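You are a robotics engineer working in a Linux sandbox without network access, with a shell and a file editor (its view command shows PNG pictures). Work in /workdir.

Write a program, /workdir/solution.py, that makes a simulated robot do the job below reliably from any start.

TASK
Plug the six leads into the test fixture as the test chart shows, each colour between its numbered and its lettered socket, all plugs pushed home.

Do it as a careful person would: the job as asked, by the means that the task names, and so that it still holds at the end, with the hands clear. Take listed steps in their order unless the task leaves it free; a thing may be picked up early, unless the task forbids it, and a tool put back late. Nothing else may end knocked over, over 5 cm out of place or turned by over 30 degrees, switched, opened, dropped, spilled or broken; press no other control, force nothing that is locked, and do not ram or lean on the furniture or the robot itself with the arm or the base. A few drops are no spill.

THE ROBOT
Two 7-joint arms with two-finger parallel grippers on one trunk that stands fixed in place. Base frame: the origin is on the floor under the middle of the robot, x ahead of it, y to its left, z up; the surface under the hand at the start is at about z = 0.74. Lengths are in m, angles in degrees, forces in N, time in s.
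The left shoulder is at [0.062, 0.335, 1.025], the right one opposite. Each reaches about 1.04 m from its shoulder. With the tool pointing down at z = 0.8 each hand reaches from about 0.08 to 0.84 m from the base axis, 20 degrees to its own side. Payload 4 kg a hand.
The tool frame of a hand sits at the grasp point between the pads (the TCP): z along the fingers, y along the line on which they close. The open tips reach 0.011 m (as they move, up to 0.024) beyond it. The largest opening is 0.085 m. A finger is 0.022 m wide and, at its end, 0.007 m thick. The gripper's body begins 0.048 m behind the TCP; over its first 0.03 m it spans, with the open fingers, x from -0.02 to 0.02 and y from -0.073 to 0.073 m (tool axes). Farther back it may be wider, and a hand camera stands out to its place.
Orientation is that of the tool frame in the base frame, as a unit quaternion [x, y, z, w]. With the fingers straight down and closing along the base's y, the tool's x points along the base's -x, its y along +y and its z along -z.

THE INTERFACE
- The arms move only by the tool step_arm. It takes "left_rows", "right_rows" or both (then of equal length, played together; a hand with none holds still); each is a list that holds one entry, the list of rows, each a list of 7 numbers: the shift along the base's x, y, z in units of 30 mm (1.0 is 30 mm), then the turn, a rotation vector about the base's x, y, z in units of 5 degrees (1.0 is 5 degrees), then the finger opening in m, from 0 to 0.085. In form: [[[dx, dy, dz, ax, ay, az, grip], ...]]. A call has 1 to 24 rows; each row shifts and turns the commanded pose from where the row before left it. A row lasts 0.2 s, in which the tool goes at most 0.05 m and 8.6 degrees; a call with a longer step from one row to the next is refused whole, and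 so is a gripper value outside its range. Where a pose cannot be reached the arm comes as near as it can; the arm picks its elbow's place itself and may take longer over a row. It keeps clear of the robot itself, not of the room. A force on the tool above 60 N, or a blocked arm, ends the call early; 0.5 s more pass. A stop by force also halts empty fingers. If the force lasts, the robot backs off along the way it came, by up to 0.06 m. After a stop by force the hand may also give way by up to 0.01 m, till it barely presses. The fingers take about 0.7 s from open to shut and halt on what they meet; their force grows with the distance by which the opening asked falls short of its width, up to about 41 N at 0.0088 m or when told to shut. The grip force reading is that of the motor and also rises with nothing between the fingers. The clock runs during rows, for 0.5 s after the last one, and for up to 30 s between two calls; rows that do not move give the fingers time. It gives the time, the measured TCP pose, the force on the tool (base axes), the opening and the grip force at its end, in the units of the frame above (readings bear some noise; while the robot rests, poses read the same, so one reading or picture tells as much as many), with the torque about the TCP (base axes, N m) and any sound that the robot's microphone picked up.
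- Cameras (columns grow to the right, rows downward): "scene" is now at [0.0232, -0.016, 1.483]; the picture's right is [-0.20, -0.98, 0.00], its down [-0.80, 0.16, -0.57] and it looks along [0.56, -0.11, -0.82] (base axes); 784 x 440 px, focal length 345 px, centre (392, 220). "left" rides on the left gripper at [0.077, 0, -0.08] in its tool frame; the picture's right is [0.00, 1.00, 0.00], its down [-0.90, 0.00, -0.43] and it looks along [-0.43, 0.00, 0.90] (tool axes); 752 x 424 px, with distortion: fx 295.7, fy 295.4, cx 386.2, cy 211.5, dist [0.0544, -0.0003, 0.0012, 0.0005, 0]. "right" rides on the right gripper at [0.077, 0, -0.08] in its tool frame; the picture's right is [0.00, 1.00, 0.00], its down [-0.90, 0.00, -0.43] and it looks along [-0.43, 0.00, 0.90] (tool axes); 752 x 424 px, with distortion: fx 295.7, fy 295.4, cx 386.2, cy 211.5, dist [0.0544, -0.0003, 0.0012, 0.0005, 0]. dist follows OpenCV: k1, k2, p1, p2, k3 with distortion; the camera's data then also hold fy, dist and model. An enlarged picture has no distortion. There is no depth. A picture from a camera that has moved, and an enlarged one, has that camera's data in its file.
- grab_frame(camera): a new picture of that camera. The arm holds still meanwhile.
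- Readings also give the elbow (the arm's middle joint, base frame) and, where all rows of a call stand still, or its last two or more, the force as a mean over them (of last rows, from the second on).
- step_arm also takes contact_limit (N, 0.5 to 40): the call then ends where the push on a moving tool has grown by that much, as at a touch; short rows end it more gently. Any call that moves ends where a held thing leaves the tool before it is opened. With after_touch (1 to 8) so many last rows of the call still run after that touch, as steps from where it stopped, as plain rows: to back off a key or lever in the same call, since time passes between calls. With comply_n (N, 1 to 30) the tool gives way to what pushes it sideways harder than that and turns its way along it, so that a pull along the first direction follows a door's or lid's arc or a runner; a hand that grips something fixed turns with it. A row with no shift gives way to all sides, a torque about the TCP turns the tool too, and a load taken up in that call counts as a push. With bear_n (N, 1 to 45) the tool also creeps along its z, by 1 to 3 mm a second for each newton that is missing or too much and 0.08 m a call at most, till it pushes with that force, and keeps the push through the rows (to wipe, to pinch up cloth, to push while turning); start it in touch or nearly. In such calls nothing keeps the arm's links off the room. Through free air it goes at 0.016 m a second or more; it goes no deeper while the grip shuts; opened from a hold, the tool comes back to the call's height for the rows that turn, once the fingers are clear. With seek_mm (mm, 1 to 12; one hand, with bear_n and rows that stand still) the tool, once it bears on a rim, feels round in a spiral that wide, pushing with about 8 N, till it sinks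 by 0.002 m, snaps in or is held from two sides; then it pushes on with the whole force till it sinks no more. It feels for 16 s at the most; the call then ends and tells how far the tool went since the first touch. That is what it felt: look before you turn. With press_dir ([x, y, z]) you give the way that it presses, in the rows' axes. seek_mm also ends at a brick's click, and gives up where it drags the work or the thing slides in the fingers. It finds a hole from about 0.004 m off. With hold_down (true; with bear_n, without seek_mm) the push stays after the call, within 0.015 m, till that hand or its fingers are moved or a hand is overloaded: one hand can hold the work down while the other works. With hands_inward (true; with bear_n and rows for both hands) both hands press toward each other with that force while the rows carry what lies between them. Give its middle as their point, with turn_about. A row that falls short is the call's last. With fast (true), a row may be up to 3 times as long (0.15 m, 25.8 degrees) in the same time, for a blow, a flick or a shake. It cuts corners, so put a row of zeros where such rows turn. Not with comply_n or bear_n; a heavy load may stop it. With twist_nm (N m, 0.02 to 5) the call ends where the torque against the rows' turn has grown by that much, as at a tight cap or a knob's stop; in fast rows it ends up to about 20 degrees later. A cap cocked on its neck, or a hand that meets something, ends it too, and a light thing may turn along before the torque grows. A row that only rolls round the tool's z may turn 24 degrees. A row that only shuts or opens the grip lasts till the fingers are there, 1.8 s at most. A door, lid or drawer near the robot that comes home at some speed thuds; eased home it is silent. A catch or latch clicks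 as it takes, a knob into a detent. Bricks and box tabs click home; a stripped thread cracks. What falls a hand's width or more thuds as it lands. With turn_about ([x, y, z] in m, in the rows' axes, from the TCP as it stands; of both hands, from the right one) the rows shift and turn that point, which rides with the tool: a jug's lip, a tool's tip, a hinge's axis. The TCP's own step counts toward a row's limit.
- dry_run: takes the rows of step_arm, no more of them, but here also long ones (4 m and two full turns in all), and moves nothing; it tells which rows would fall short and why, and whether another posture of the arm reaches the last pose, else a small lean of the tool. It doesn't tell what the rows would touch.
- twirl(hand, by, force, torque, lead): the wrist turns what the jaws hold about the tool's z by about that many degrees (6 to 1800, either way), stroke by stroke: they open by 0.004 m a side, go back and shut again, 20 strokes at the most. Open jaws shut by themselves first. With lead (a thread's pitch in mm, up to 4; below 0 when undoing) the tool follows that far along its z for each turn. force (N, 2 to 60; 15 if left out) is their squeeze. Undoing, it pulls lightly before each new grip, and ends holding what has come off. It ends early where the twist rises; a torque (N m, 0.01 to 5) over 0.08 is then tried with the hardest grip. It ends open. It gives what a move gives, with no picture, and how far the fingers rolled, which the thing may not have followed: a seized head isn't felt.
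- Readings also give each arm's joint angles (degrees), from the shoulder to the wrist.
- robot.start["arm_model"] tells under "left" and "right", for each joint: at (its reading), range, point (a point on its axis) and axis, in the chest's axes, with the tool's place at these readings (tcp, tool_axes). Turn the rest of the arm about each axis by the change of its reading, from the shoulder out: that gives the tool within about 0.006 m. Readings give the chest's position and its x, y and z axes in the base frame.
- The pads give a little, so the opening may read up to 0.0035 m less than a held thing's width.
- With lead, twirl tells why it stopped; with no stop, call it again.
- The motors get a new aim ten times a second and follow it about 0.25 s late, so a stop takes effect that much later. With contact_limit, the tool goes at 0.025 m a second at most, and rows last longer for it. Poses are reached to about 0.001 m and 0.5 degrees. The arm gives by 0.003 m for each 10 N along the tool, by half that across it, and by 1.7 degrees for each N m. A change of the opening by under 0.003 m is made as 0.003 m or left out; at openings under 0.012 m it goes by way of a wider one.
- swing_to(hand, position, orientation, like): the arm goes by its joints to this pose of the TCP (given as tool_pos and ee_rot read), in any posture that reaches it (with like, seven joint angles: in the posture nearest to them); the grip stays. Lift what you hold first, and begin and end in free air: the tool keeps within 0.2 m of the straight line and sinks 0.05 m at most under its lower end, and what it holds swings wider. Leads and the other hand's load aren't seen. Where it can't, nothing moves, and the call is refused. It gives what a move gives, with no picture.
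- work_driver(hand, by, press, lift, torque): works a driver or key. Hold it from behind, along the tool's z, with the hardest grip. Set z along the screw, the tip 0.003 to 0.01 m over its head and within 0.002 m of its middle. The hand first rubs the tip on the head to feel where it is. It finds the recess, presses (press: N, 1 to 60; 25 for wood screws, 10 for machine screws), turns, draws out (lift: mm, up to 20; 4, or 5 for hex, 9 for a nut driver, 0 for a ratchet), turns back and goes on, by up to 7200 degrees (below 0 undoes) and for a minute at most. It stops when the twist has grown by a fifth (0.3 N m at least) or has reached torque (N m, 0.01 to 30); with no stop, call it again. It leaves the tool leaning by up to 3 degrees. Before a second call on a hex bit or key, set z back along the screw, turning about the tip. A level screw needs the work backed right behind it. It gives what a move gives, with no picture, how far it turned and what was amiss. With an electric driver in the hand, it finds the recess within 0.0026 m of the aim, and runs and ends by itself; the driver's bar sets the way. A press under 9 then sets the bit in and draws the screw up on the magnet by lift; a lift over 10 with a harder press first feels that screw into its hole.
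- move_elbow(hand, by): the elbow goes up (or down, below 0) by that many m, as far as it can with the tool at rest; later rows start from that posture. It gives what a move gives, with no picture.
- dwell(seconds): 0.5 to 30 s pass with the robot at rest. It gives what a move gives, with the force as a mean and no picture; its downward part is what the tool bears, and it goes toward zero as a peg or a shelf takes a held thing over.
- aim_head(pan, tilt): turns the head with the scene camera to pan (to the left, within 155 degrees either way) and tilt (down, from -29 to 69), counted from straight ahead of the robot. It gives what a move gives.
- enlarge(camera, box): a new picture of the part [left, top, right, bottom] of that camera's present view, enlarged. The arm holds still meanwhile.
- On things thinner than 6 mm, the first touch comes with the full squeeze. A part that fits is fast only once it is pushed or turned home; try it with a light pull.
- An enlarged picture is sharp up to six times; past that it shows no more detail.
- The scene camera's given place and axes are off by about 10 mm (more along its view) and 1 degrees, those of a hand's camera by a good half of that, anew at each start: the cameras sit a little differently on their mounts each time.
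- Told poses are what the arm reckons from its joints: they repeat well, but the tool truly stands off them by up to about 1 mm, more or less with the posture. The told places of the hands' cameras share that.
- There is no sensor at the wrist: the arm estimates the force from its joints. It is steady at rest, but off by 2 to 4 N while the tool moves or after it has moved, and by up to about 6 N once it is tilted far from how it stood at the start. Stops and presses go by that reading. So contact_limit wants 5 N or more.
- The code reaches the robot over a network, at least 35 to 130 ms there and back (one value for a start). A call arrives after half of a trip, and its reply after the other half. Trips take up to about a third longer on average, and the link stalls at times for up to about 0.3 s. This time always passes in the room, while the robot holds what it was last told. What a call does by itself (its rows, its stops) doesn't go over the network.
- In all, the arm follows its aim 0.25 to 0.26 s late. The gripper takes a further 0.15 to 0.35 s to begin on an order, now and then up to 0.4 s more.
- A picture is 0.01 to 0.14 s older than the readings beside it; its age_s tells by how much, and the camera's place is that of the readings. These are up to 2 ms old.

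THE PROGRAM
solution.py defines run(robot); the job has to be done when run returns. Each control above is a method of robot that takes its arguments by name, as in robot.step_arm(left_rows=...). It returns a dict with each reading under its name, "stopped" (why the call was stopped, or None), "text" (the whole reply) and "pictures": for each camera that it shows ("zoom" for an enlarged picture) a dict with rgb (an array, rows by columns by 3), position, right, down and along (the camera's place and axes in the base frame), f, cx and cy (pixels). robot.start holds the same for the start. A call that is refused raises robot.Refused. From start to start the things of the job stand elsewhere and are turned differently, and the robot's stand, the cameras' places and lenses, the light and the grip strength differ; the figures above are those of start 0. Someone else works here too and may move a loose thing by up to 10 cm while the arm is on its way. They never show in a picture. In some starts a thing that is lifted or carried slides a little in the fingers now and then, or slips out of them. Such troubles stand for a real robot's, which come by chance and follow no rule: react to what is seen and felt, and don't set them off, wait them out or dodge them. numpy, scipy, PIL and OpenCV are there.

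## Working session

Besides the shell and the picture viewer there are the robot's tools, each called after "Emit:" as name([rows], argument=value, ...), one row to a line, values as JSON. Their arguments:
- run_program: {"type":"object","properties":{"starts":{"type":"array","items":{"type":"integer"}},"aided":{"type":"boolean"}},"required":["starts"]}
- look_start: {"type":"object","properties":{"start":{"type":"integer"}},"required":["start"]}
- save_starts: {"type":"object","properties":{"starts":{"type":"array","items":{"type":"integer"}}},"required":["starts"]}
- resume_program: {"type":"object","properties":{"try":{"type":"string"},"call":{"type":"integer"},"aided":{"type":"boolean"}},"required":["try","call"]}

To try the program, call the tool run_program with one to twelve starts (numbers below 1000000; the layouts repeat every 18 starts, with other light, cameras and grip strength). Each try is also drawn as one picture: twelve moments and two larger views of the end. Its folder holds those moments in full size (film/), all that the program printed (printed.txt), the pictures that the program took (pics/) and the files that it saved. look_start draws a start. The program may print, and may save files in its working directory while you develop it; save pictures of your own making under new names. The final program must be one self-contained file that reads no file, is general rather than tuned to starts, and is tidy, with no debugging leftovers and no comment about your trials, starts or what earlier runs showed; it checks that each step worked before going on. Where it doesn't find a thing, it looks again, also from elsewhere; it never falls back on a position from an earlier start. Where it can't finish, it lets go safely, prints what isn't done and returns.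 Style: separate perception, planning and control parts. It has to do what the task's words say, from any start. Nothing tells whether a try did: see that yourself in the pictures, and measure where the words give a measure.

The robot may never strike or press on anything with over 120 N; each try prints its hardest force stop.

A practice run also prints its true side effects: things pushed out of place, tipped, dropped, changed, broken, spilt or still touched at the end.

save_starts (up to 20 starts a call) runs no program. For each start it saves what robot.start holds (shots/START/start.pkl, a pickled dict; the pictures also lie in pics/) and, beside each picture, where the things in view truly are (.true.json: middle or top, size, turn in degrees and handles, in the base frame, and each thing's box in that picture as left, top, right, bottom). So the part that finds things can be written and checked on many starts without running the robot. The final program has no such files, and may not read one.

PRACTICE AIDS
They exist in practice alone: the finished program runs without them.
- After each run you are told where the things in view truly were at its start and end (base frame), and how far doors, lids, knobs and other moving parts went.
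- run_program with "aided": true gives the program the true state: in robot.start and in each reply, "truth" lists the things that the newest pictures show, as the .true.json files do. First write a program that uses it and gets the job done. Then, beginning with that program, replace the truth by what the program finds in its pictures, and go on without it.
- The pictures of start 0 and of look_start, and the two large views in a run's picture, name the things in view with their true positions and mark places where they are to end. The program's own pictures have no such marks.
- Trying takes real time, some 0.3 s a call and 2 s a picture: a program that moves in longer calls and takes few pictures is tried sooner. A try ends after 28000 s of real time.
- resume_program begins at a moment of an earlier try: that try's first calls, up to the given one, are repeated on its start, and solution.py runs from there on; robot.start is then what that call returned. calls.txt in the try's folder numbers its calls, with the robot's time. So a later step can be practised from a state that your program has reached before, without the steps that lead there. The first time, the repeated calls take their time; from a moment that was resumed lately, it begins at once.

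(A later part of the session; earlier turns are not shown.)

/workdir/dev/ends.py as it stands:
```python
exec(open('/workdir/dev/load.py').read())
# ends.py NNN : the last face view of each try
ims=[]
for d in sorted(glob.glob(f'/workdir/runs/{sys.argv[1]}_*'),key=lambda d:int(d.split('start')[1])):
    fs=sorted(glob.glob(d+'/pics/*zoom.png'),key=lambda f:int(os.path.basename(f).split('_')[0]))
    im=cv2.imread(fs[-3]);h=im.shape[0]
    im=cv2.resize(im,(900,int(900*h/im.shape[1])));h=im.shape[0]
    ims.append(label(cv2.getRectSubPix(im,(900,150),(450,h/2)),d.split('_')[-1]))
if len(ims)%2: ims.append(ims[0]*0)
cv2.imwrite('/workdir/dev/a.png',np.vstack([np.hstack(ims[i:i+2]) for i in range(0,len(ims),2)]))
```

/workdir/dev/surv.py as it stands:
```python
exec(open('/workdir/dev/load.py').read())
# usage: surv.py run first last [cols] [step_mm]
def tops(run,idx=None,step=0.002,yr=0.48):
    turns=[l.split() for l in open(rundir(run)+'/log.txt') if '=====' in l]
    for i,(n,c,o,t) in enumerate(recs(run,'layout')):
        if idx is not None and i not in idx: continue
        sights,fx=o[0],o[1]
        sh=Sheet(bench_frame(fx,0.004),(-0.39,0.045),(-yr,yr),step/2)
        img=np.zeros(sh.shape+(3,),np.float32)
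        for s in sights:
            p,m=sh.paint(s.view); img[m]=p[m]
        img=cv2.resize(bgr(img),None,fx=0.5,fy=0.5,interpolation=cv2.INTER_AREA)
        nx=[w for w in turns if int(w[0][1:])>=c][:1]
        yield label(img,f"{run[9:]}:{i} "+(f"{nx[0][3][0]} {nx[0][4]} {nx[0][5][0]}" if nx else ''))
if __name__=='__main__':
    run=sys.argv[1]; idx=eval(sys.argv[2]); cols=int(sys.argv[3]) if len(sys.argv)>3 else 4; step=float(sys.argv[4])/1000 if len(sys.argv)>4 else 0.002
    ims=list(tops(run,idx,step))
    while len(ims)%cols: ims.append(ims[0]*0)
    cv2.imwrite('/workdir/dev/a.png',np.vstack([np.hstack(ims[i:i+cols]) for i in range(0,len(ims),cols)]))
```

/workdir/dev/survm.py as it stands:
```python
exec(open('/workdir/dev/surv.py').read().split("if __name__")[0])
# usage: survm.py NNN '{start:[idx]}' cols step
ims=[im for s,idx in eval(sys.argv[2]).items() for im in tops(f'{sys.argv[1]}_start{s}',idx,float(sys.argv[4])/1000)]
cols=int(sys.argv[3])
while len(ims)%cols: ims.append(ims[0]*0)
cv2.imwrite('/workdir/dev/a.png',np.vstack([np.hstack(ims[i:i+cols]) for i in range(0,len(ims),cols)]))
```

Emit:
run_program(starts=[80,98,87,91,99,102,58,60,64,65,70,71], aided=false)

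```text
start 80: the program ran to its end; ended at 1132 s after 636 calls; force stops 0; side effects: none; picture: runs/027_start80/film.png
truly, at the start (base frame, m): red test lead middle [0.416, 0.25, 0.743]; red two-pin plug middle [0.571, 0.246, 0.746], turned -102.0 degrees; red barrel plug middle [0.557, 0.188, 0.746], turned -102.0 degrees; white test lead middle [0.388, 0.133, 0.743]; white two-pin plug middle [0.543, 0.13, 0.746], turned -102.0 degrees; white barrel plug middle [0.53, 0.072, 0.746], turned -102.0 degrees; orange test lead middle [0.392, -0.093, 0.745]; orange two-pin plug middle [0.525, -0.004, 0.746], turned -67.0 degrees; orange barrel plug middle [0.535, -0.055, 0.746], turned -69.0 degrees; yellow test lead middle [0.377, -0.109, 0.743]; yellow two-pin plug middle [0.535, -0.13, 0.746], turned -105.0 degrees; yellow barrel plug middle [0.507, -0.184, 0.746], turned -102.0 degrees; black test lead middle [0.431, -0.28, 0.743]; black two-pin plug middle [0.578, -0.229, 0.746], turned -82.0 degrees; black barrel plug middle [0.586, -0.289, 0.746], turned -82.0 degrees; blue test lead middle [0.399, -0.45, 0.743]
truly, at the end (base frame, m): red test lead middle [0.492, -0.153, 0.768]; red two-pin plug middle [0.614, 0.02, 0.79], turned -90.0 degrees; red barrel plug middle [0.613, -0.33, 0.79], turned -90.0 degrees; white test lead middle [0.481, -0.057, 0.76]; white two-pin plug middle [0.614, 0.065, 0.79], turned -90.0 degrees; white barrel plug middle [0.613, -0.195, 0.79], turned -91.0 degrees; orange test lead middle [0.501, -0.133, 0.764]; orange two-pin plug middle [0.614, -0.07, 0.79], turned -90.0 degrees; orange barrel plug middle [0.613, -0.285, 0.79], turned -92.0 degrees; yellow test lead middle [0.508, -0.037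, 0.765]; yellow two-pin plug middle [0.614, 0.155, 0.79], turned -90.0 degrees; yellow barrel plug middle [0.612, -0.15, 0.79], turned -89.0 degrees; black test lead middle [0.495, -0.206, 0.764]; black two-pin plug middle [0.614, -0.025, 0.79], turned -90.0 degrees; black barrel plug middle [0.613, -0.375, 0.79], turned -91.0 degrees; blue test lead middle [0.493, -0.066, 0.766]
All twelve plugs are home.

start 98: the program ran to its end; ended at 1127 s after 611 calls; force stops 0; side effects: none; picture: runs/027_start98/film.png
truly, at the start (base frame, m): red test lead middle [0.416, 0.25, 0.743]; red two-pin plug middle [0.571, 0.246, 0.746], turned -102.0 degrees; red barrel plug middle [0.557, 0.188, 0.746], turned -102.0 degrees; white test lead middle [0.388, 0.133, 0.743]; white two-pin plug middle [0.543, 0.13, 0.746], turned -102.0 degrees; white barrel plug middle [0.53, 0.072, 0.746], turned -102.0 degrees; orange test lead middle [0.392, -0.093, 0.745]; orange two-pin plug middle [0.525, -0.004, 0.746], turned -67.0 degrees; orange barrel plug middle [0.535, -0.055, 0.746], turned -69.0 degrees; yellow test lead middle [0.377, -0.109, 0.743]; yellow two-pin plug middle [0.535, -0.13, 0.746], turned -105.0 degrees; yellow barrel plug middle [0.507, -0.184, 0.746], turned -102.0 degrees; black test lead middle [0.431, -0.28, 0.743]; black two-pin plug middle [0.578, -0.229, 0.746], turned -82.0 degrees; black barrel plug middle [0.586, -0.289, 0.746], turned -82.0 degrees; blue test lead middle [0.399, -0.45, 0.743]
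truly, at the end (base frame, m): red test lead middle [0.492, -0.153, 0.767]; red two-pin plug middle [0.614, 0.02, 0.79], turned -90.0 degrees; red barrel plug middle [0.612, -0.33, 0.79], turned -91.0 degrees; white test lead middle [0.48, -0.058, 0.76]; white two-pin plug middle [0.613, 0.065, 0.79], turned -90.0 degrees; white barrel plug middle [0.612, -0.195, 0.79], turned -91.0 degrees; orange test lead middle [0.5, -0.136, 0.764]; orange two-pin plug middle [0.614, -0.07, 0.79], turned -90.0 degrees; orange barrel plug middle [0.613, -0.285, 0.79], turned -91.0 degrees; yellow test lead middle [0.508, -0.038, 0.765]; yellow two-pin plug middle [0.614, 0.155, 0.79], turned -90.0 degrees; yellow barrel plug middle [0.612, -0.15, 0.79], turned -89.0 degrees; black test lead middle [0.495, -0.207, 0.764]; black two-pin plug middle [0.614, -0.025, 0.79], turned -90.0 degrees; black barrel plug middle [0.612, -0.375, 0.79], turned -91.0 degrees; blue test lead middle [0.492, -0.067, 0.767]
All twelve plugs are home.

start 87: the program ran to its end; ended at 1366 s after 754 calls; force stops 0; side effects: none; picture: runs/027_start87/film.png
truly, at the start (base frame, m): red test lead middle [0.395, 0.33, 0.743]; red two-pin plug middle [0.54, 0.273, 0.746], turned -122.0 degrees; red barrel plug middle [0.507, 0.223, 0.746], turned -122.0 degrees; white test lead middle [0.424, 0.153, 0.743]; white two-pin plug middle [0.58, 0.157, 0.746], turned -100.0 degrees; white barrel plug middle [0.569, 0.098, 0.746], turned -100.0 degrees; orange test lead middle [0.419, 0.028, 0.743]; orange two-pin plug middle [0.571, 0.056, 0.746], turned -91.0 degrees; orange barrel plug middle [0.57, -0.004, 0.746], turned -91.0 degrees; yellow test lead middle [0.424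, -0.156, 0.744]; yellow two-pin plug middle [0.566, -0.092, 0.746], turned -75.0 degrees; yellow barrel plug middle [0.578, -0.149, 0.746], turned -76.0 degrees; black test lead middle [0.386, -0.181, 0.744]; black two-pin plug middle [0.545, -0.209, 0.747], turned -107.0 degrees; black barrel plug middle [0.512, -0.26, 0.746], turned -106.0 degrees; blue test lead middle [0.427, -0.303, 0.743]
truly, at the end (base frame, m): red test lead middle [0.493, -0.104, 0.765]; red two-pin plug middle [0.614, 0.07, 0.79], turned -89.0 degrees; red barrel plug middle [0.613, -0.28, 0.79], turned -90.0 degrees; white test lead middle [0.478, -0.012, 0.76]; white two-pin plug middle [0.614, 0.115, 0.79], turned -90.0 degrees; white barrel plug middle [0.613, -0.145, 0.79], turned -90.0 degrees; orange test lead middle [0.473, -0.122, 0.759]; orange two-pin plug middle [0.614, -0.02, 0.79], turned -90.0 degrees; orange barrel plug middle [0.612, -0.235, 0.79], turned -91.0 degrees; yellow test lead middle [0.486, 0.043, 0.76]; yellow two-pin plug middle [0.613, 0.205, 0.79], turned -90.0 degrees; yellow barrel plug middle [0.613, -0.1, 0.79], turned -90.0 degrees; black test lead middle [0.493, -0.148, 0.762]; black two-pin plug middle [0.613, 0.025, 0.79], turned -90.0 degrees; black barrel plug middle [0.613, -0.325, 0.79], turned -91.0 degrees; blue test lead middle [0.492, -0.017, 0.766]
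black two-pin plug: it has moved
All twelve plugs are home.

start 91: the program ran to its end; ended at 1834 s after 972 calls; force stops 0; side effects: none; picture: runs/027_start91/film.png
truly, at the start (base frame, m): red test lead middle [0.412, 0.348, 0.743]; red two-pin plug middle [0.565, 0.318, 0.746], turned -112.0 degrees; red barrel plug middle [0.541, 0.263, 0.746], turned -112.0 degrees; white test lead middle [0.396, 0.157, 0.743]; white two-pin plug middle [0.546, 0.196, 0.746], turned -86.0 degrees; white barrel plug middle [0.549, 0.136, 0.746], turned -86.0 degrees; orange test lead middle [0.426, 0.013, 0.743]; orange two-pin plug middle [0.576, 0.053, 0.746], turned -86.0 degrees; orange barrel plug middle [0.58, -0.007, 0.746], turned -86.0 degrees; yellow test lead middle [0.432, -0.102, 0.743]; yellow two-pin plug middle [0.576, -0.046, 0.746], turned -80.0 degrees; yellow barrel plug middle [0.587, -0.105, 0.746], turned -82.0 degrees; black test lead middle [0.417, -0.164, 0.743]; black two-pin plug middle [0.571, -0.174, 0.746], turned -100.0 degrees; black barrel plug middle [0.558, -0.233, 0.746], turned -109.0 degrees; blue test lead middle [0.454, -0.249, 0.744]
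truly, at the end (base frame, m): red test lead middle [0.542, -0.063, 0.764]; red two-pin plug middle [0.663, 0.119, 0.79], turned -87.0 degrees; red barrel plug middle [0.663, -0.229, 0.79], turned -92.0 degrees; white test lead middle [0.532, 0.043, 0.758]; white two-pin plug middle [0.664, 0.165, 0.79], turned -90.0 degrees; white barrel plug middle [0.663, -0.095, 0.79], turned -90.0 degrees; orange test lead middle [0.524, -0.076, 0.757]; orange two-pin plug middle [0.664, 0.03, 0.79], turned -90.0 degrees; orange barrel plug middle [0.662, -0.185, 0.789], turned -91.0 degrees; yellow test lead middle [0.596, 0.101, 0.776]; yellow two-pin plug middle [0.664, 0.255, 0.79], turned -89.0 degrees; yellow barrel plug middle [0.663, -0.049, 0.79], turned -92.0 degrees; black test lead middle [0.551, -0.093, 0.76]; black two-pin plug middle [0.664, 0.075, 0.79], turned -90.0 degrees; black barrel plug middle [0.663, -0.275, 0.79], turned -91.0 degrees; blue test lead middle [0.543, 0.026, 0.766]
black two-pin plug: it has moved
black two-pin plug: it has moved
black two-pin plug: it has moved
black two-pin plug: something holds the right hand back
black two-pin plug: the fingers shut to 0.0 mm
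black two-pin plug: it has moved
black two-pin plug: it has moved
black two-pin plug: it has moved
black two-pin plug: something holds the right hand back
black two-pin plug: something holds the right hand back
black two-pin plug: something holds the left hand back
black two-pin plug: something holds the right hand back
All twelve plugs are home.

start 99: the program ran to its end; ended at 1571 s after 817 calls; force stops 0; side effects: none; picture: runs/027_start99/film.png
truly, at the start (base frame, m): red test lead middle [0.424, 0.472, 0.743]; red two-pin plug middle [0.576, 0.439, 0.746], turned -113.0 degrees; red barrel plug middle [0.551, 0.384, 0.746], turned -113.0 degrees; white test lead middle [0.418, 0.209, 0.743]; white two-pin plug middle [0.551, 0.289, 0.746], turned -70.0 degrees; white barrel plug middle [0.571, 0.233, 0.746], turned -70.0 degrees; orange test lead middle [0.4, 0.101, 0.743]; orange two-pin plug middle [0.531, 0.183, 0.746], turned -69.0 degrees; orange barrel plug middle [0.552, 0.126, 0.746], turned -69.0 degrees; yellow test lead middle [0.412, -0.049, 0.744]; yellow two-pin plug middle [0.53, 0.046, 0.746], turned -68.0 degrees; yellow barrel plug middle [0.564, -0.004, 0.746], turned -61.0 degrees; black test lead middle [0.368, -0.034, 0.745]; black two-pin plug middle [0.522, -0.081, 0.747], turned -109.0 degrees; black barrel plug middle [0.485, -0.124, 0.747], turned -124.0 degrees; blue test lead middle [0.393, -0.171, 0.743]
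truly, at the end (base frame, m): red test lead middle [0.492, 0.049, 0.769]; red two-pin plug middle [0.614, 0.22, 0.79], turned -90.0 degrees; red barrel plug middle [0.613, -0.13, 0.79], turned -90.0 degrees; white test lead middle [0.494, 0.164, 0.759]; white two-pin plug middle [0.614, 0.265, 0.79], turned -90.0 degrees; white barrel plug middle [0.613, 0.005, 0.79], turned -91.0 degrees; orange test lead middle [0.481, 0.045, 0.758]; orange two-pin plug middle [0.614, 0.13, 0.79], turned -90.0 degrees; orange barrel plug middle [0.613, -0.085, 0.79], turned -90.0 degrees; yellow test lead middle [0.487, 0.195, 0.759]; yellow two-pin plug middle [0.614, 0.355, 0.79], turned -89.0 degrees; yellow barrel plug middle [0.613, 0.05, 0.79], turned -91.0 degrees; black test lead middle [0.5, 0.024, 0.759]; black two-pin plug middle [0.614, 0.175, 0.79], turned -90.0 degrees; black barrel plug middle [0.613, -0.174, 0.79], turned -92.0 degrees; blue test lead middle [0.503, 0.12, 0.77]
black two-pin plug: it has moved
black two-pin plug: it has moved
black two-pin plug: it has moved
black two-pin plug: it has moved
black two-pin plug: it has moved
black two-pin plug: it has moved
All twelve plugs are home.

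start 102: the program ran to its end; ended at 1588 s after 888 calls; force stops 0; side effects: none; picture: runs/027_start102/film.png
truly, at the start (base frame, m): red test lead middle [0.479, 0.257, 0.744]; red two-pin plug middle [0.594, 0.363, 0.746], turned -61.0 degrees; red barrel plug middle [0.622, 0.312, 0.746], turned -61.0 degrees; white test lead middle [0.459, 0.238, 0.744]; white two-pin plug middle [0.611, 0.234, 0.747], turned -107.0 degrees; white barrel plug middle [0.604, 0.175, 0.746], turned -103.0 degrees; orange test lead middle [0.442, -0.017, 0.743]; orange two-pin plug middle [0.578, 0.058, 0.746], turned -72.0 degrees; orange barrel plug middle [0.596, 0.001, 0.746], turned -72.0 degrees; yellow test lead middle [0.454, -0.116, 0.743]; yellow two-pin plug middle [0.594, -0.05, 0.746], turned -74.0 degrees; yellow barrel plug middle [0.608, -0.108, 0.746], turned -77.0 degrees; black test lead middle [0.42, -0.162, 0.744]; black two-pin plug middle [0.576, -0.149, 0.747], turned -92.0 degrees; black barrel plug middle [0.567, -0.204, 0.746], turned -100.0 degrees; blue test lead middle [0.409, -0.242, 0.743]
truly, at the end (base frame, m): red test lead middle [0.563, -0.025, 0.769]; red two-pin plug middle [0.664, 0.12, 0.79], turned -90.0 degrees; red barrel plug middle [0.663, -0.23, 0.79], turned -91.0 degrees; white test lead middle [0.53, 0.045, 0.758]; white two-pin plug middle [0.664, 0.165, 0.79], turned -90.0 degrees; white barrel plug middle [0.663, -0.095, 0.79], turned -91.0 degrees; orange test lead middle [0.529, -0.058, 0.759]; orange two-pin plug middle [0.664, 0.03, 0.79], turned -90.0 degrees; orange barrel plug middle [0.663, -0.185, 0.79], turned -91.0 degrees; yellow test lead middle [0.54, 0.077, 0.761];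 yellow two-pin plug middle [0.663, 0.254, 0.79], turned -88.0 degrees; yellow barrel plug middle [0.663, -0.05, 0.79], turned -90.0 degrees; black test lead middle [0.565, -0.083, 0.765]; black two-pin plug middle [0.664, 0.075, 0.79], turned -91.0 degrees; black barrel plug middle [0.662, -0.274, 0.79], turned -93.0 degrees; blue test lead middle [0.554, 0.007, 0.767]
black two-pin plug: it has moved
black two-pin plug: it has moved
black two-pin plug: it has moved
black two-pin plug: the fingers shut to 0.0 mm
All twelve plugs are home.

start 58: the program ran to its end; ended at 1073 s after 604 calls; force stops 0; side effects: none; picture: runs/027_start58/film.png
truly, at the start (base frame, m): red test lead middle [0.411, 0.43, 0.743]; red two-pin plug middle [0.565, 0.408, 0.746], turned -109.0 degrees; red barrel plug middle [0.545, 0.352, 0.746], turned -109.0 degrees; white test lead middle [0.325, 0.243, 0.742]; white two-pin plug middle [0.48, 0.231, 0.746], turned -106.0 degrees; white barrel plug middle [0.463, 0.173, 0.746], turned -106.0 degrees; orange test lead middle [0.395, 0.122, 0.743]; orange two-pin plug middle [0.55, 0.115, 0.746], turned -104.0 degrees; orange barrel plug middle [0.535, 0.057, 0.746], turned -104.0 degrees; yellow test lead middle [0.387, -0.05, 0.743]; yellow two-pin plug middle [0.532, 0.0, 0.746], turned -83.0 degrees; yellow barrel plug middle [0.543, -0.059, 0.746], turned -82.0 degrees; black test lead middle [0.294, -0.074, 0.741]; black two-pin plug middle [0.443, -0.027, 0.746], turned -84.0 degrees; black barrel plug middle [0.448, -0.087, 0.746], turned -84.0 degrees; blue test lead middle [0.318, -0.201, 0.742]
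truly, at the end (base frame, m): red test lead middle [0.492, -0.004, 0.766]; red two-pin plug middle [0.614, 0.17, 0.79], turned -90.0 degrees; red barrel plug middle [0.612, -0.18, 0.79], turned -90.0 degrees; white test lead middle [0.479, 0.096, 0.76]; white two-pin plug middle [0.613, 0.215, 0.79], turned -90.0 degrees; white barrel plug middle [0.613, -0.045, 0.789], turned -90.0 degrees; orange test lead middle [0.473, -0.026, 0.759]; orange two-pin plug middle [0.614, 0.08, 0.79], turned -90.0 degrees; orange barrel plug middle [0.613, -0.135, 0.79], turned -90.0 degrees; yellow test lead middle [0.487, 0.135, 0.76]; yellow two-pin plug middle [0.614, 0.305, 0.79], turned -90.0 degrees; yellow barrel plug middle [0.612, 0.0, 0.789], turned -90.0 degrees; black test lead middle [0.494, -0.052, 0.763]; black two-pin plug middle [0.614, 0.125, 0.79], turned -90.0 degrees; black barrel plug middle [0.613, -0.225, 0.79], turned -90.0 degrees; blue test lead middle [0.493, 0.083, 0.767]
All twelve plugs are home.

start 60: the program ran to its end; ended at 1028 s after 583 calls; force stops 0; side effects: none; picture: runs/027_start60/film.png
truly, at the start (base frame, m): red test lead middle [0.398, 0.253, 0.743]; red two-pin plug middle [0.553, 0.267, 0.746], turned -96.0 degrees; red barrel plug middle [0.546, 0.208, 0.746], turned -96.0 degrees; white test lead middle [0.406, 0.081, 0.743]; white two-pin plug middle [0.554, 0.129, 0.746], turned -83.0 degrees; white barrel plug middle [0.56, 0.069, 0.746], turned -83.0 degrees; orange test lead middle [0.361, -0.01, 0.743]; orange two-pin plug middle [0.513, 0.025, 0.746], turned -88.0 degrees; orange barrel plug middle [0.514, -0.035, 0.746], turned -88.0 degrees; yellow test lead middle [0.422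, -0.122, 0.743]; yellow two-pin plug middle [0.572, -0.082, 0.746], turned -86.0 degrees; yellow barrel plug middle [0.575, -0.142, 0.746], turned -86.0 degrees; black test lead middle [0.353, -0.268, 0.745]; black two-pin plug middle [0.507, -0.209, 0.746], turned -73.0 degrees; black barrel plug middle [0.495, -0.261, 0.747], turned -72.0 degrees; blue test lead middle [0.364, -0.293, 0.743]
truly, at the end (base frame, m): red test lead middle [0.493, -0.104, 0.767]; red two-pin plug middle [0.614, 0.07, 0.79], turned -90.0 degrees; red barrel plug middle [0.613, -0.28, 0.79], turned -90.0 degrees; white test lead middle [0.481, 0.002, 0.761]; white two-pin plug middle [0.614, 0.115, 0.79], turned -90.0 degrees; white barrel plug middle [0.613, -0.145, 0.79], turned -90.0 degrees; orange test lead middle [0.475, -0.106, 0.758]; orange two-pin plug middle [0.614, -0.02, 0.79], turned -90.0 degrees; orange barrel plug middle [0.613, -0.235, 0.79], turned -92.0 degrees; yellow test lead middle [0.488, 0.035, 0.761]; yellow two-pin plug middle [0.614, 0.205, 0.79], turned -90.0 degrees; yellow barrel plug middle [0.612, -0.1, 0.79], turned -90.0 degrees; black test lead middle [0.494, -0.152, 0.763]; black two-pin plug middle [0.614, 0.025, 0.79], turned -90.0 degrees; black barrel plug middle [0.612, -0.325, 0.79], turned -91.0 degrees; blue test lead middle [0.493, -0.016, 0.767]
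All twelve plugs are home.

start 64: the program ran to its end; ended at 1123 s after 600 calls; force stops 0; side effects: none; picture: runs/027_start64/film.png
truly, at the start (base frame, m): red test lead middle [0.429, 0.326, 0.743]; red two-pin plug middle [0.583, 0.303, 0.746], turned -110.0 degrees; red barrel plug middle [0.562, 0.247, 0.746], turned -110.0 degrees; white test lead middle [0.407, 0.073, 0.743]; white two-pin plug middle [0.557, 0.141, 0.746], turned -76.0 degrees; white barrel plug middle [0.549, 0.087, 0.746], turned -69.0 degrees; orange test lead middle [0.389, 0.033, 0.743]; orange two-pin plug middle [0.543, 0.043, 0.747], turned -94.0 degrees; orange barrel plug middle [0.536, -0.016, 0.746], turned -99.0 degrees; yellow test lead middle [0.432, -0.192, 0.743]; yellow two-pin plug middle [0.538, -0.077, 0.746], turned -53.0 degrees; yellow barrel plug middle [0.57, -0.127, 0.746], turned -56.0 degrees; black test lead middle [0.399, -0.262, 0.744]; black two-pin plug middle [0.552, -0.207, 0.746], turned -76.0 degrees; black barrel plug middle [0.546, -0.264, 0.746], turned -77.0 degrees; blue test lead middle [0.397, -0.381, 0.743]
truly, at the end (base frame, m): red test lead middle [0.493, -0.105, 0.766]; red two-pin plug middle [0.614, 0.07, 0.79], turned -90.0 degrees; red barrel plug middle [0.613, -0.28, 0.79], turned -90.0 degrees; white test lead middle [0.482, -0.02, 0.759]; white two-pin plug middle [0.614, 0.115, 0.79], turned -90.0 degrees; white barrel plug middle [0.613, -0.145, 0.79], turned -91.0 degrees; orange test lead middle [0.488, -0.13, 0.758]; orange two-pin plug middle [0.614, -0.02, 0.79], turned -90.0 degrees; orange barrel plug middle [0.612, -0.235, 0.79], turned -91.0 degrees; yellow test lead middle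 [0.493, 0.028, 0.758]; yellow two-pin plug middle [0.614, 0.205, 0.79], turned -90.0 degrees; yellow barrel plug middle [0.613, -0.1, 0.79], turned -90.0 degrees; black test lead middle [0.494, -0.151, 0.762]; black two-pin plug middle [0.614, 0.025, 0.79], turned -90.0 degrees; black barrel plug middle [0.613, -0.325, 0.79], turned -90.0 degrees; blue test lead middle [0.493, -0.017, 0.767]
All twelve plugs are home.

start 65: the program ran to its end; ended at 1114 s after 611 calls; force stops 0; side effects: none; picture: runs/027_start65/film.png
truly, at the start (base frame, m): red test lead middle [0.463, 0.215, 0.743]; red two-pin plug middle [0.615, 0.246, 0.746], turned -90.0 degrees; red barrel plug middle [0.615, 0.186, 0.746], turned -90.0 degrees; white test lead middle [0.417, 0.035, 0.743]; white two-pin plug middle [0.564, 0.086, 0.746], turned -82.0 degrees; white barrel plug middle [0.571, 0.026, 0.746], turned -82.0 degrees; orange test lead middle [0.441, -0.055, 0.743]; orange two-pin plug middle [0.596, -0.041, 0.746], turned -96.0 degrees; orange barrel plug middle [0.589, -0.101, 0.746], turned -96.0 degrees; yellow test lead middle [0.459, -0.184, 0.743]; yellow two-pin plug middle [0.612, -0.158, 0.746], turned -92.0 degrees; yellow barrel plug middle [0.61, -0.218, 0.746], turned -92.0 degrees; black test lead middle [0.377, -0.137, 0.743]; black two-pin plug middle [0.528, -0.175, 0.747], turned -116.0 degrees; black barrel plug middle [0.502, -0.229, 0.747], turned -116.0 degrees; blue test lead middle [0.439, -0.366, 0.743]
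truly, at the end (base frame, m): red test lead middle [0.542, -0.154, 0.766]; red two-pin plug middle [0.663, 0.02, 0.79], turned -90.0 degrees; red barrel plug middle [0.663, -0.33, 0.79], turned -91.0 degrees; white test lead middle [0.531, -0.047, 0.761]; white two-pin plug middle [0.664, 0.065, 0.79], turned -90.0 degrees; white barrel plug middle [0.663, -0.195, 0.79], turned -91.0 degrees; orange test lead middle [0.523, -0.177, 0.759]; orange two-pin plug middle [0.663, -0.07, 0.79], turned -90.0 degrees; orange barrel plug middle [0.663, -0.285, 0.79], turned -91.0 degrees; yellow test lead middle [0.536, -0.011, 0.762]; yellow two-pin plug middle [0.664, 0.155, 0.79], turned -90.0 degrees; yellow barrel plug middle [0.663, -0.15, 0.79], turned -90.0 degrees; black test lead middle [0.544, -0.202, 0.763]; black two-pin plug middle [0.664, -0.025, 0.79], turned -90.0 degrees; black barrel plug middle [0.663, -0.375, 0.79], turned -91.0 degrees; blue test lead middle [0.542, -0.067, 0.767]
All twelve plugs are home.

start 70: the program ran to its end; ended at 1269 s after 738 calls; force stops 0; side effects: none; picture: runs/027_start70/film.png
truly, at the start (base frame, m): red test lead middle [0.415, 0.403, 0.743]; red two-pin plug middle [0.543, 0.46, 0.746], turned -88.0 degrees; red barrel plug middle [0.578, 0.416, 0.746], turned -80.0 degrees; white test lead middle [0.416, 0.34, 0.743]; white two-pin plug middle [0.569, 0.341, 0.746], turned -99.0 degrees; white barrel plug middle [0.564, 0.29, 0.746], turned -99.0 degrees; orange test lead middle [0.395, 0.193, 0.743]; orange two-pin plug middle [0.549, 0.21, 0.746], turned -95.0 degrees; orange barrel plug middle [0.543, 0.15, 0.746], turned -95.0 degrees; yellow test lead middle [0.402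, 0.015, 0.743]; yellow two-pin plug middle [0.539, 0.057, 0.746], turned -67.0 degrees; yellow barrel plug middle [0.562, 0.001, 0.746], turned -67.0 degrees; black test lead middle [0.305, 0.009, 0.742]; black two-pin plug middle [0.458, 0.033, 0.746], turned -92.0 degrees; black barrel plug middle [0.455, -0.027, 0.746], turned -92.0 degrees; blue test lead middle [0.362, -0.219, 0.743]
truly, at the end (base frame, m): red test lead middle [0.51, 0.052, 0.774]; red two-pin plug middle [0.614, 0.22, 0.79], turned -90.0 degrees; red barrel plug middle [0.613, -0.129, 0.789], turned -93.0 degrees; white test lead middle [0.524, 0.121, 0.773]; white two-pin plug middle [0.614, 0.265, 0.79], turned -89.0 degrees; white barrel plug middle [0.612, 0.005, 0.79], turned -89.0 degrees; orange test lead middle [0.475, 0.017, 0.757]; orange two-pin plug middle [0.614, 0.13, 0.79], turned -90.0 degrees; orange barrel plug middle [0.613, -0.085, 0.79], turned -90.0 degrees; yellow test lead middle [0.512, 0.156, 0.765]; yellow two-pin plug middle [0.614, 0.355, 0.79], turned -90.0 degrees; yellow barrel plug middle [0.612, 0.05, 0.789], turned -90.0 degrees; black test lead middle [0.498, -0.01, 0.765]; black two-pin plug middle [0.614, 0.175, 0.79], turned -90.0 degrees; black barrel plug middle [0.613, -0.175, 0.79], turned -91.0 degrees; blue test lead middle [0.493, 0.132, 0.766]
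white barrel plug: the fingers shut to 0.0 mm
All twelve plugs are home.

start 71: the program ran to its end; ended at 1115 s after 628 calls; force stops 0; side effects: none; picture: runs/027_start71/film.png
truly, at the start (base frame, m): red test lead middle [0.312, 0.258, 0.742]; red two-pin plug middle [0.465, 0.287, 0.746], turned -91.0 degrees; red barrel plug middle [0.464, 0.227, 0.746], turned -91.0 degrees; white test lead middle [0.397, 0.145, 0.744]; white two-pin plug middle [0.524, 0.221, 0.746], turned -77.0 degrees; white barrel plug middle [0.555, 0.168, 0.746], turned -78.0 degrees; orange test lead middle [0.403, 0.094, 0.743]; orange two-pin plug middle [0.569, 0.103, 0.746], turned -94.0 degrees; orange barrel plug middle [0.538, 0.056, 0.746], turned -93.0 degrees; yellow test lead middle [0.4, -0.024, 0.743]; yellow two-pin plug middle [0.555, -0.012, 0.746], turned -97.0 degrees; yellow barrel plug middle [0.547, -0.072, 0.746], turned -97.0 degrees; black test lead middle [0.398, -0.19, 0.743]; black two-pin plug middle [0.534, -0.115, 0.746], turned -72.0 degrees; black barrel plug middle [0.552, -0.173, 0.746], turned -72.0 degrees; blue test lead middle [0.45, -0.344, 0.743]
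truly, at the end (base frame, m): red test lead middle [0.493, -0.004, 0.765]; red two-pin plug middle [0.614, 0.17, 0.79], turned -90.0 degrees; red barrel plug middle [0.613, -0.18, 0.789], turned -91.0 degrees; white test lead middle [0.485, 0.093, 0.758]; white two-pin plug middle [0.614, 0.215, 0.79], turned -90.0 degrees; white barrel plug middle [0.613, -0.045, 0.791], turned -85.0 degrees; orange test lead middle [0.475, -0.012, 0.757]; orange two-pin plug middle [0.614, 0.08, 0.79], turned -90.0 degrees; orange barrel plug middle [0.612, -0.135, 0.79], turned -91.0 degrees; yellow test lead middle [0.488, 0.138, 0.76]; yellow two-pin plug middle [0.614, 0.305, 0.79], turned -89.0 degrees; yellow barrel plug middle [0.613, 0.0, 0.79], turned -90.0 degrees; black test lead middle [0.495, -0.056, 0.762]; black two-pin plug middle [0.614, 0.125, 0.79], turned -89.0 degrees; black barrel plug middle [0.612, -0.225, 0.79], turned -91.0 degrees; blue test lead middle [0.493, 0.083, 0.766]
All twelve plugs are home.
```

```bash
cd /workdir; python3 dev/turns.py 027 2>&1 | cut -c1-700; python3 dev/ends.py 027
```

```text
58: yB kB oB oT wT 5.yT:e+ 6.kT:s kT 8.wB:k+ 9.rB:AR rT rB 12.bT:AR bB bT
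60: yB oB oT kB wT yT kT wB 8.bT:AR bB bT 11.rB:AR rT rB
64: wT yB kB oB 4.oT:k+ yT 6.wB:R 7.wB:p-15+ 8.kT:e+ 9.rB:AR rT rB 12.bT:AR bB bT
65: 0.kB:e+ yB wT oB oT 5.yT:s yT kT wB 9.rB:AR rT rB 12.bT:AR bB bT
70: kB yB oB oT wT 5.yT:e+ 6.kT:s kT 8.wB:ek-P-!t0m<Bp>P+ 9.rB:As 10.rB:AeR rT rB 13.bT:AR bB bT
71: kB wT oT yT kT oB yB 7.wB:eR 8.wB:p-17+ 9.rB:AR rT rB 12.bT:AR bB bT
80: kB yB oT 3.oB:e+ wB wT 6.yT:R 7.yT:p-11k+ kT 9.bT:AR bB bT 12.rB:AR rT rB
87: yB oB oT wB wT 5.yT:ek+ 6.kB:e+ 7.kT:s 8.kT:s 9.kT:e!ihm 10.kT:s 11.kT:s 12.kT:s 13.kT:se 14.rB:AR 15.rT:k+ kT rB 18.bT:AR bB bT
91: yB kB oB oT wB wT yT 7.kT:e!ihm 8.kT:e!ihm 9.rB:AR rT rB 12.kT:e!ihm 13.kT:se~~!rhb 14.bT:AR bB 16.kT:se!t0m bT 18.kT:p-12e!ihm 19.kT:p-11se 20.kT:e!ihm 21.kT:p-9e!ihm 22.kT:p-10s~~!rhb 23.kT:p-10s~~!rhb 24.kT:p-14se~<Ae> 25.yB:e+ 26.kT:p-11s~~!lhb 27.kT:p-11s~~!rhb 28.kT:s~ 29.kT:p-11e+
98: yB oT kB 3.oB:e+ wB wT 6.yT:R 7.yT:p-23+ kT 9.rB:AR rT rB 12.bT:AR bB bT
99: wT yB 2.kB:e+ oB oT 5.yT:R yT 7.kT:e!ihm 8.kT:e!ihm 9.kT:e!ihm 10.kT:e!ihm 11.kT:e!ihm 12.kT:e!ihm 13.kT:se kT wB bB 17.bT:s 18.bT:p-8R 19.bT:r-47r-45Hk+ 20.rB:AR rT rB
102: yB oB oT wT kB 5.yT:e+ 6.kT:e!ihm 7.kT:r17s 8.kT:e!ihm 9.bT:AR bB 11.kT:r16e!ihm 12.kT:R 13.kT:p-25r40!t0m 14.wB:se wB bT 17.rB:AR rT rB 20.kT:p-12k-P-P+
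```

View /workdir/dev/a.png

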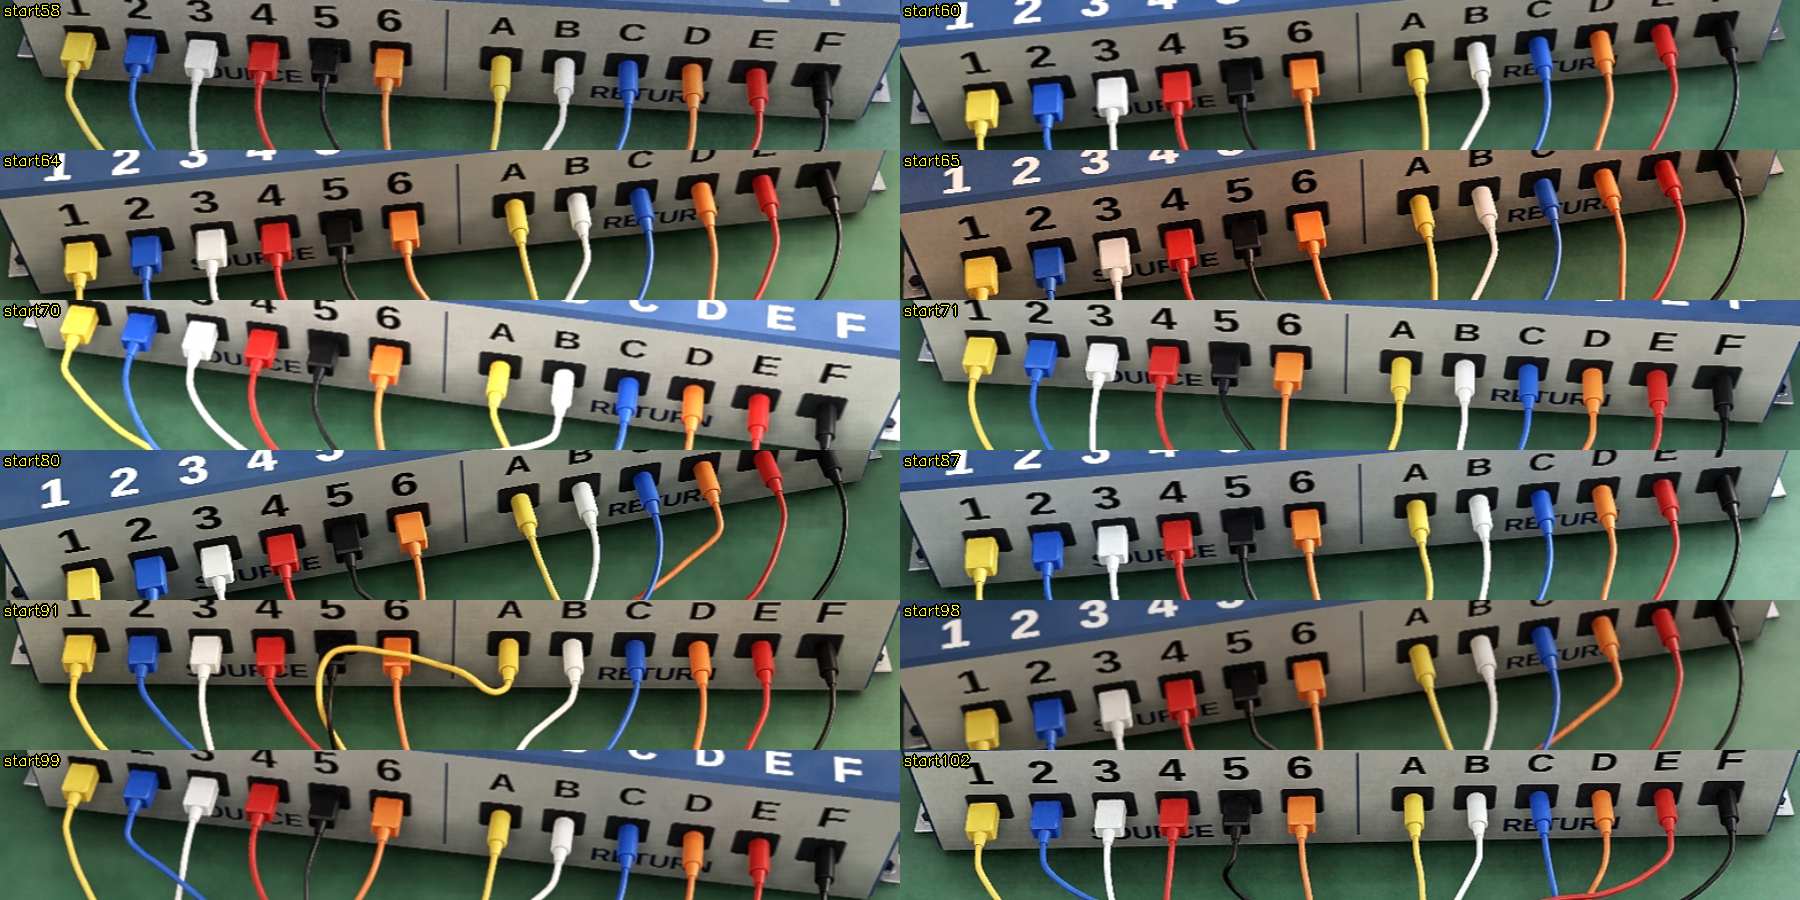

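```bash
cd /workdir/dev && python3 survm.py 027 '{91:[0,6,7],99:[0,5,7],102:[0,5,6],87:[0,5,7]}' 3 1.5; python3 gv.py 027 '{91:[7,8,13],99:[7,8,9],102:[6,8],87:[7,9]}'
```

```text
(no output)
```

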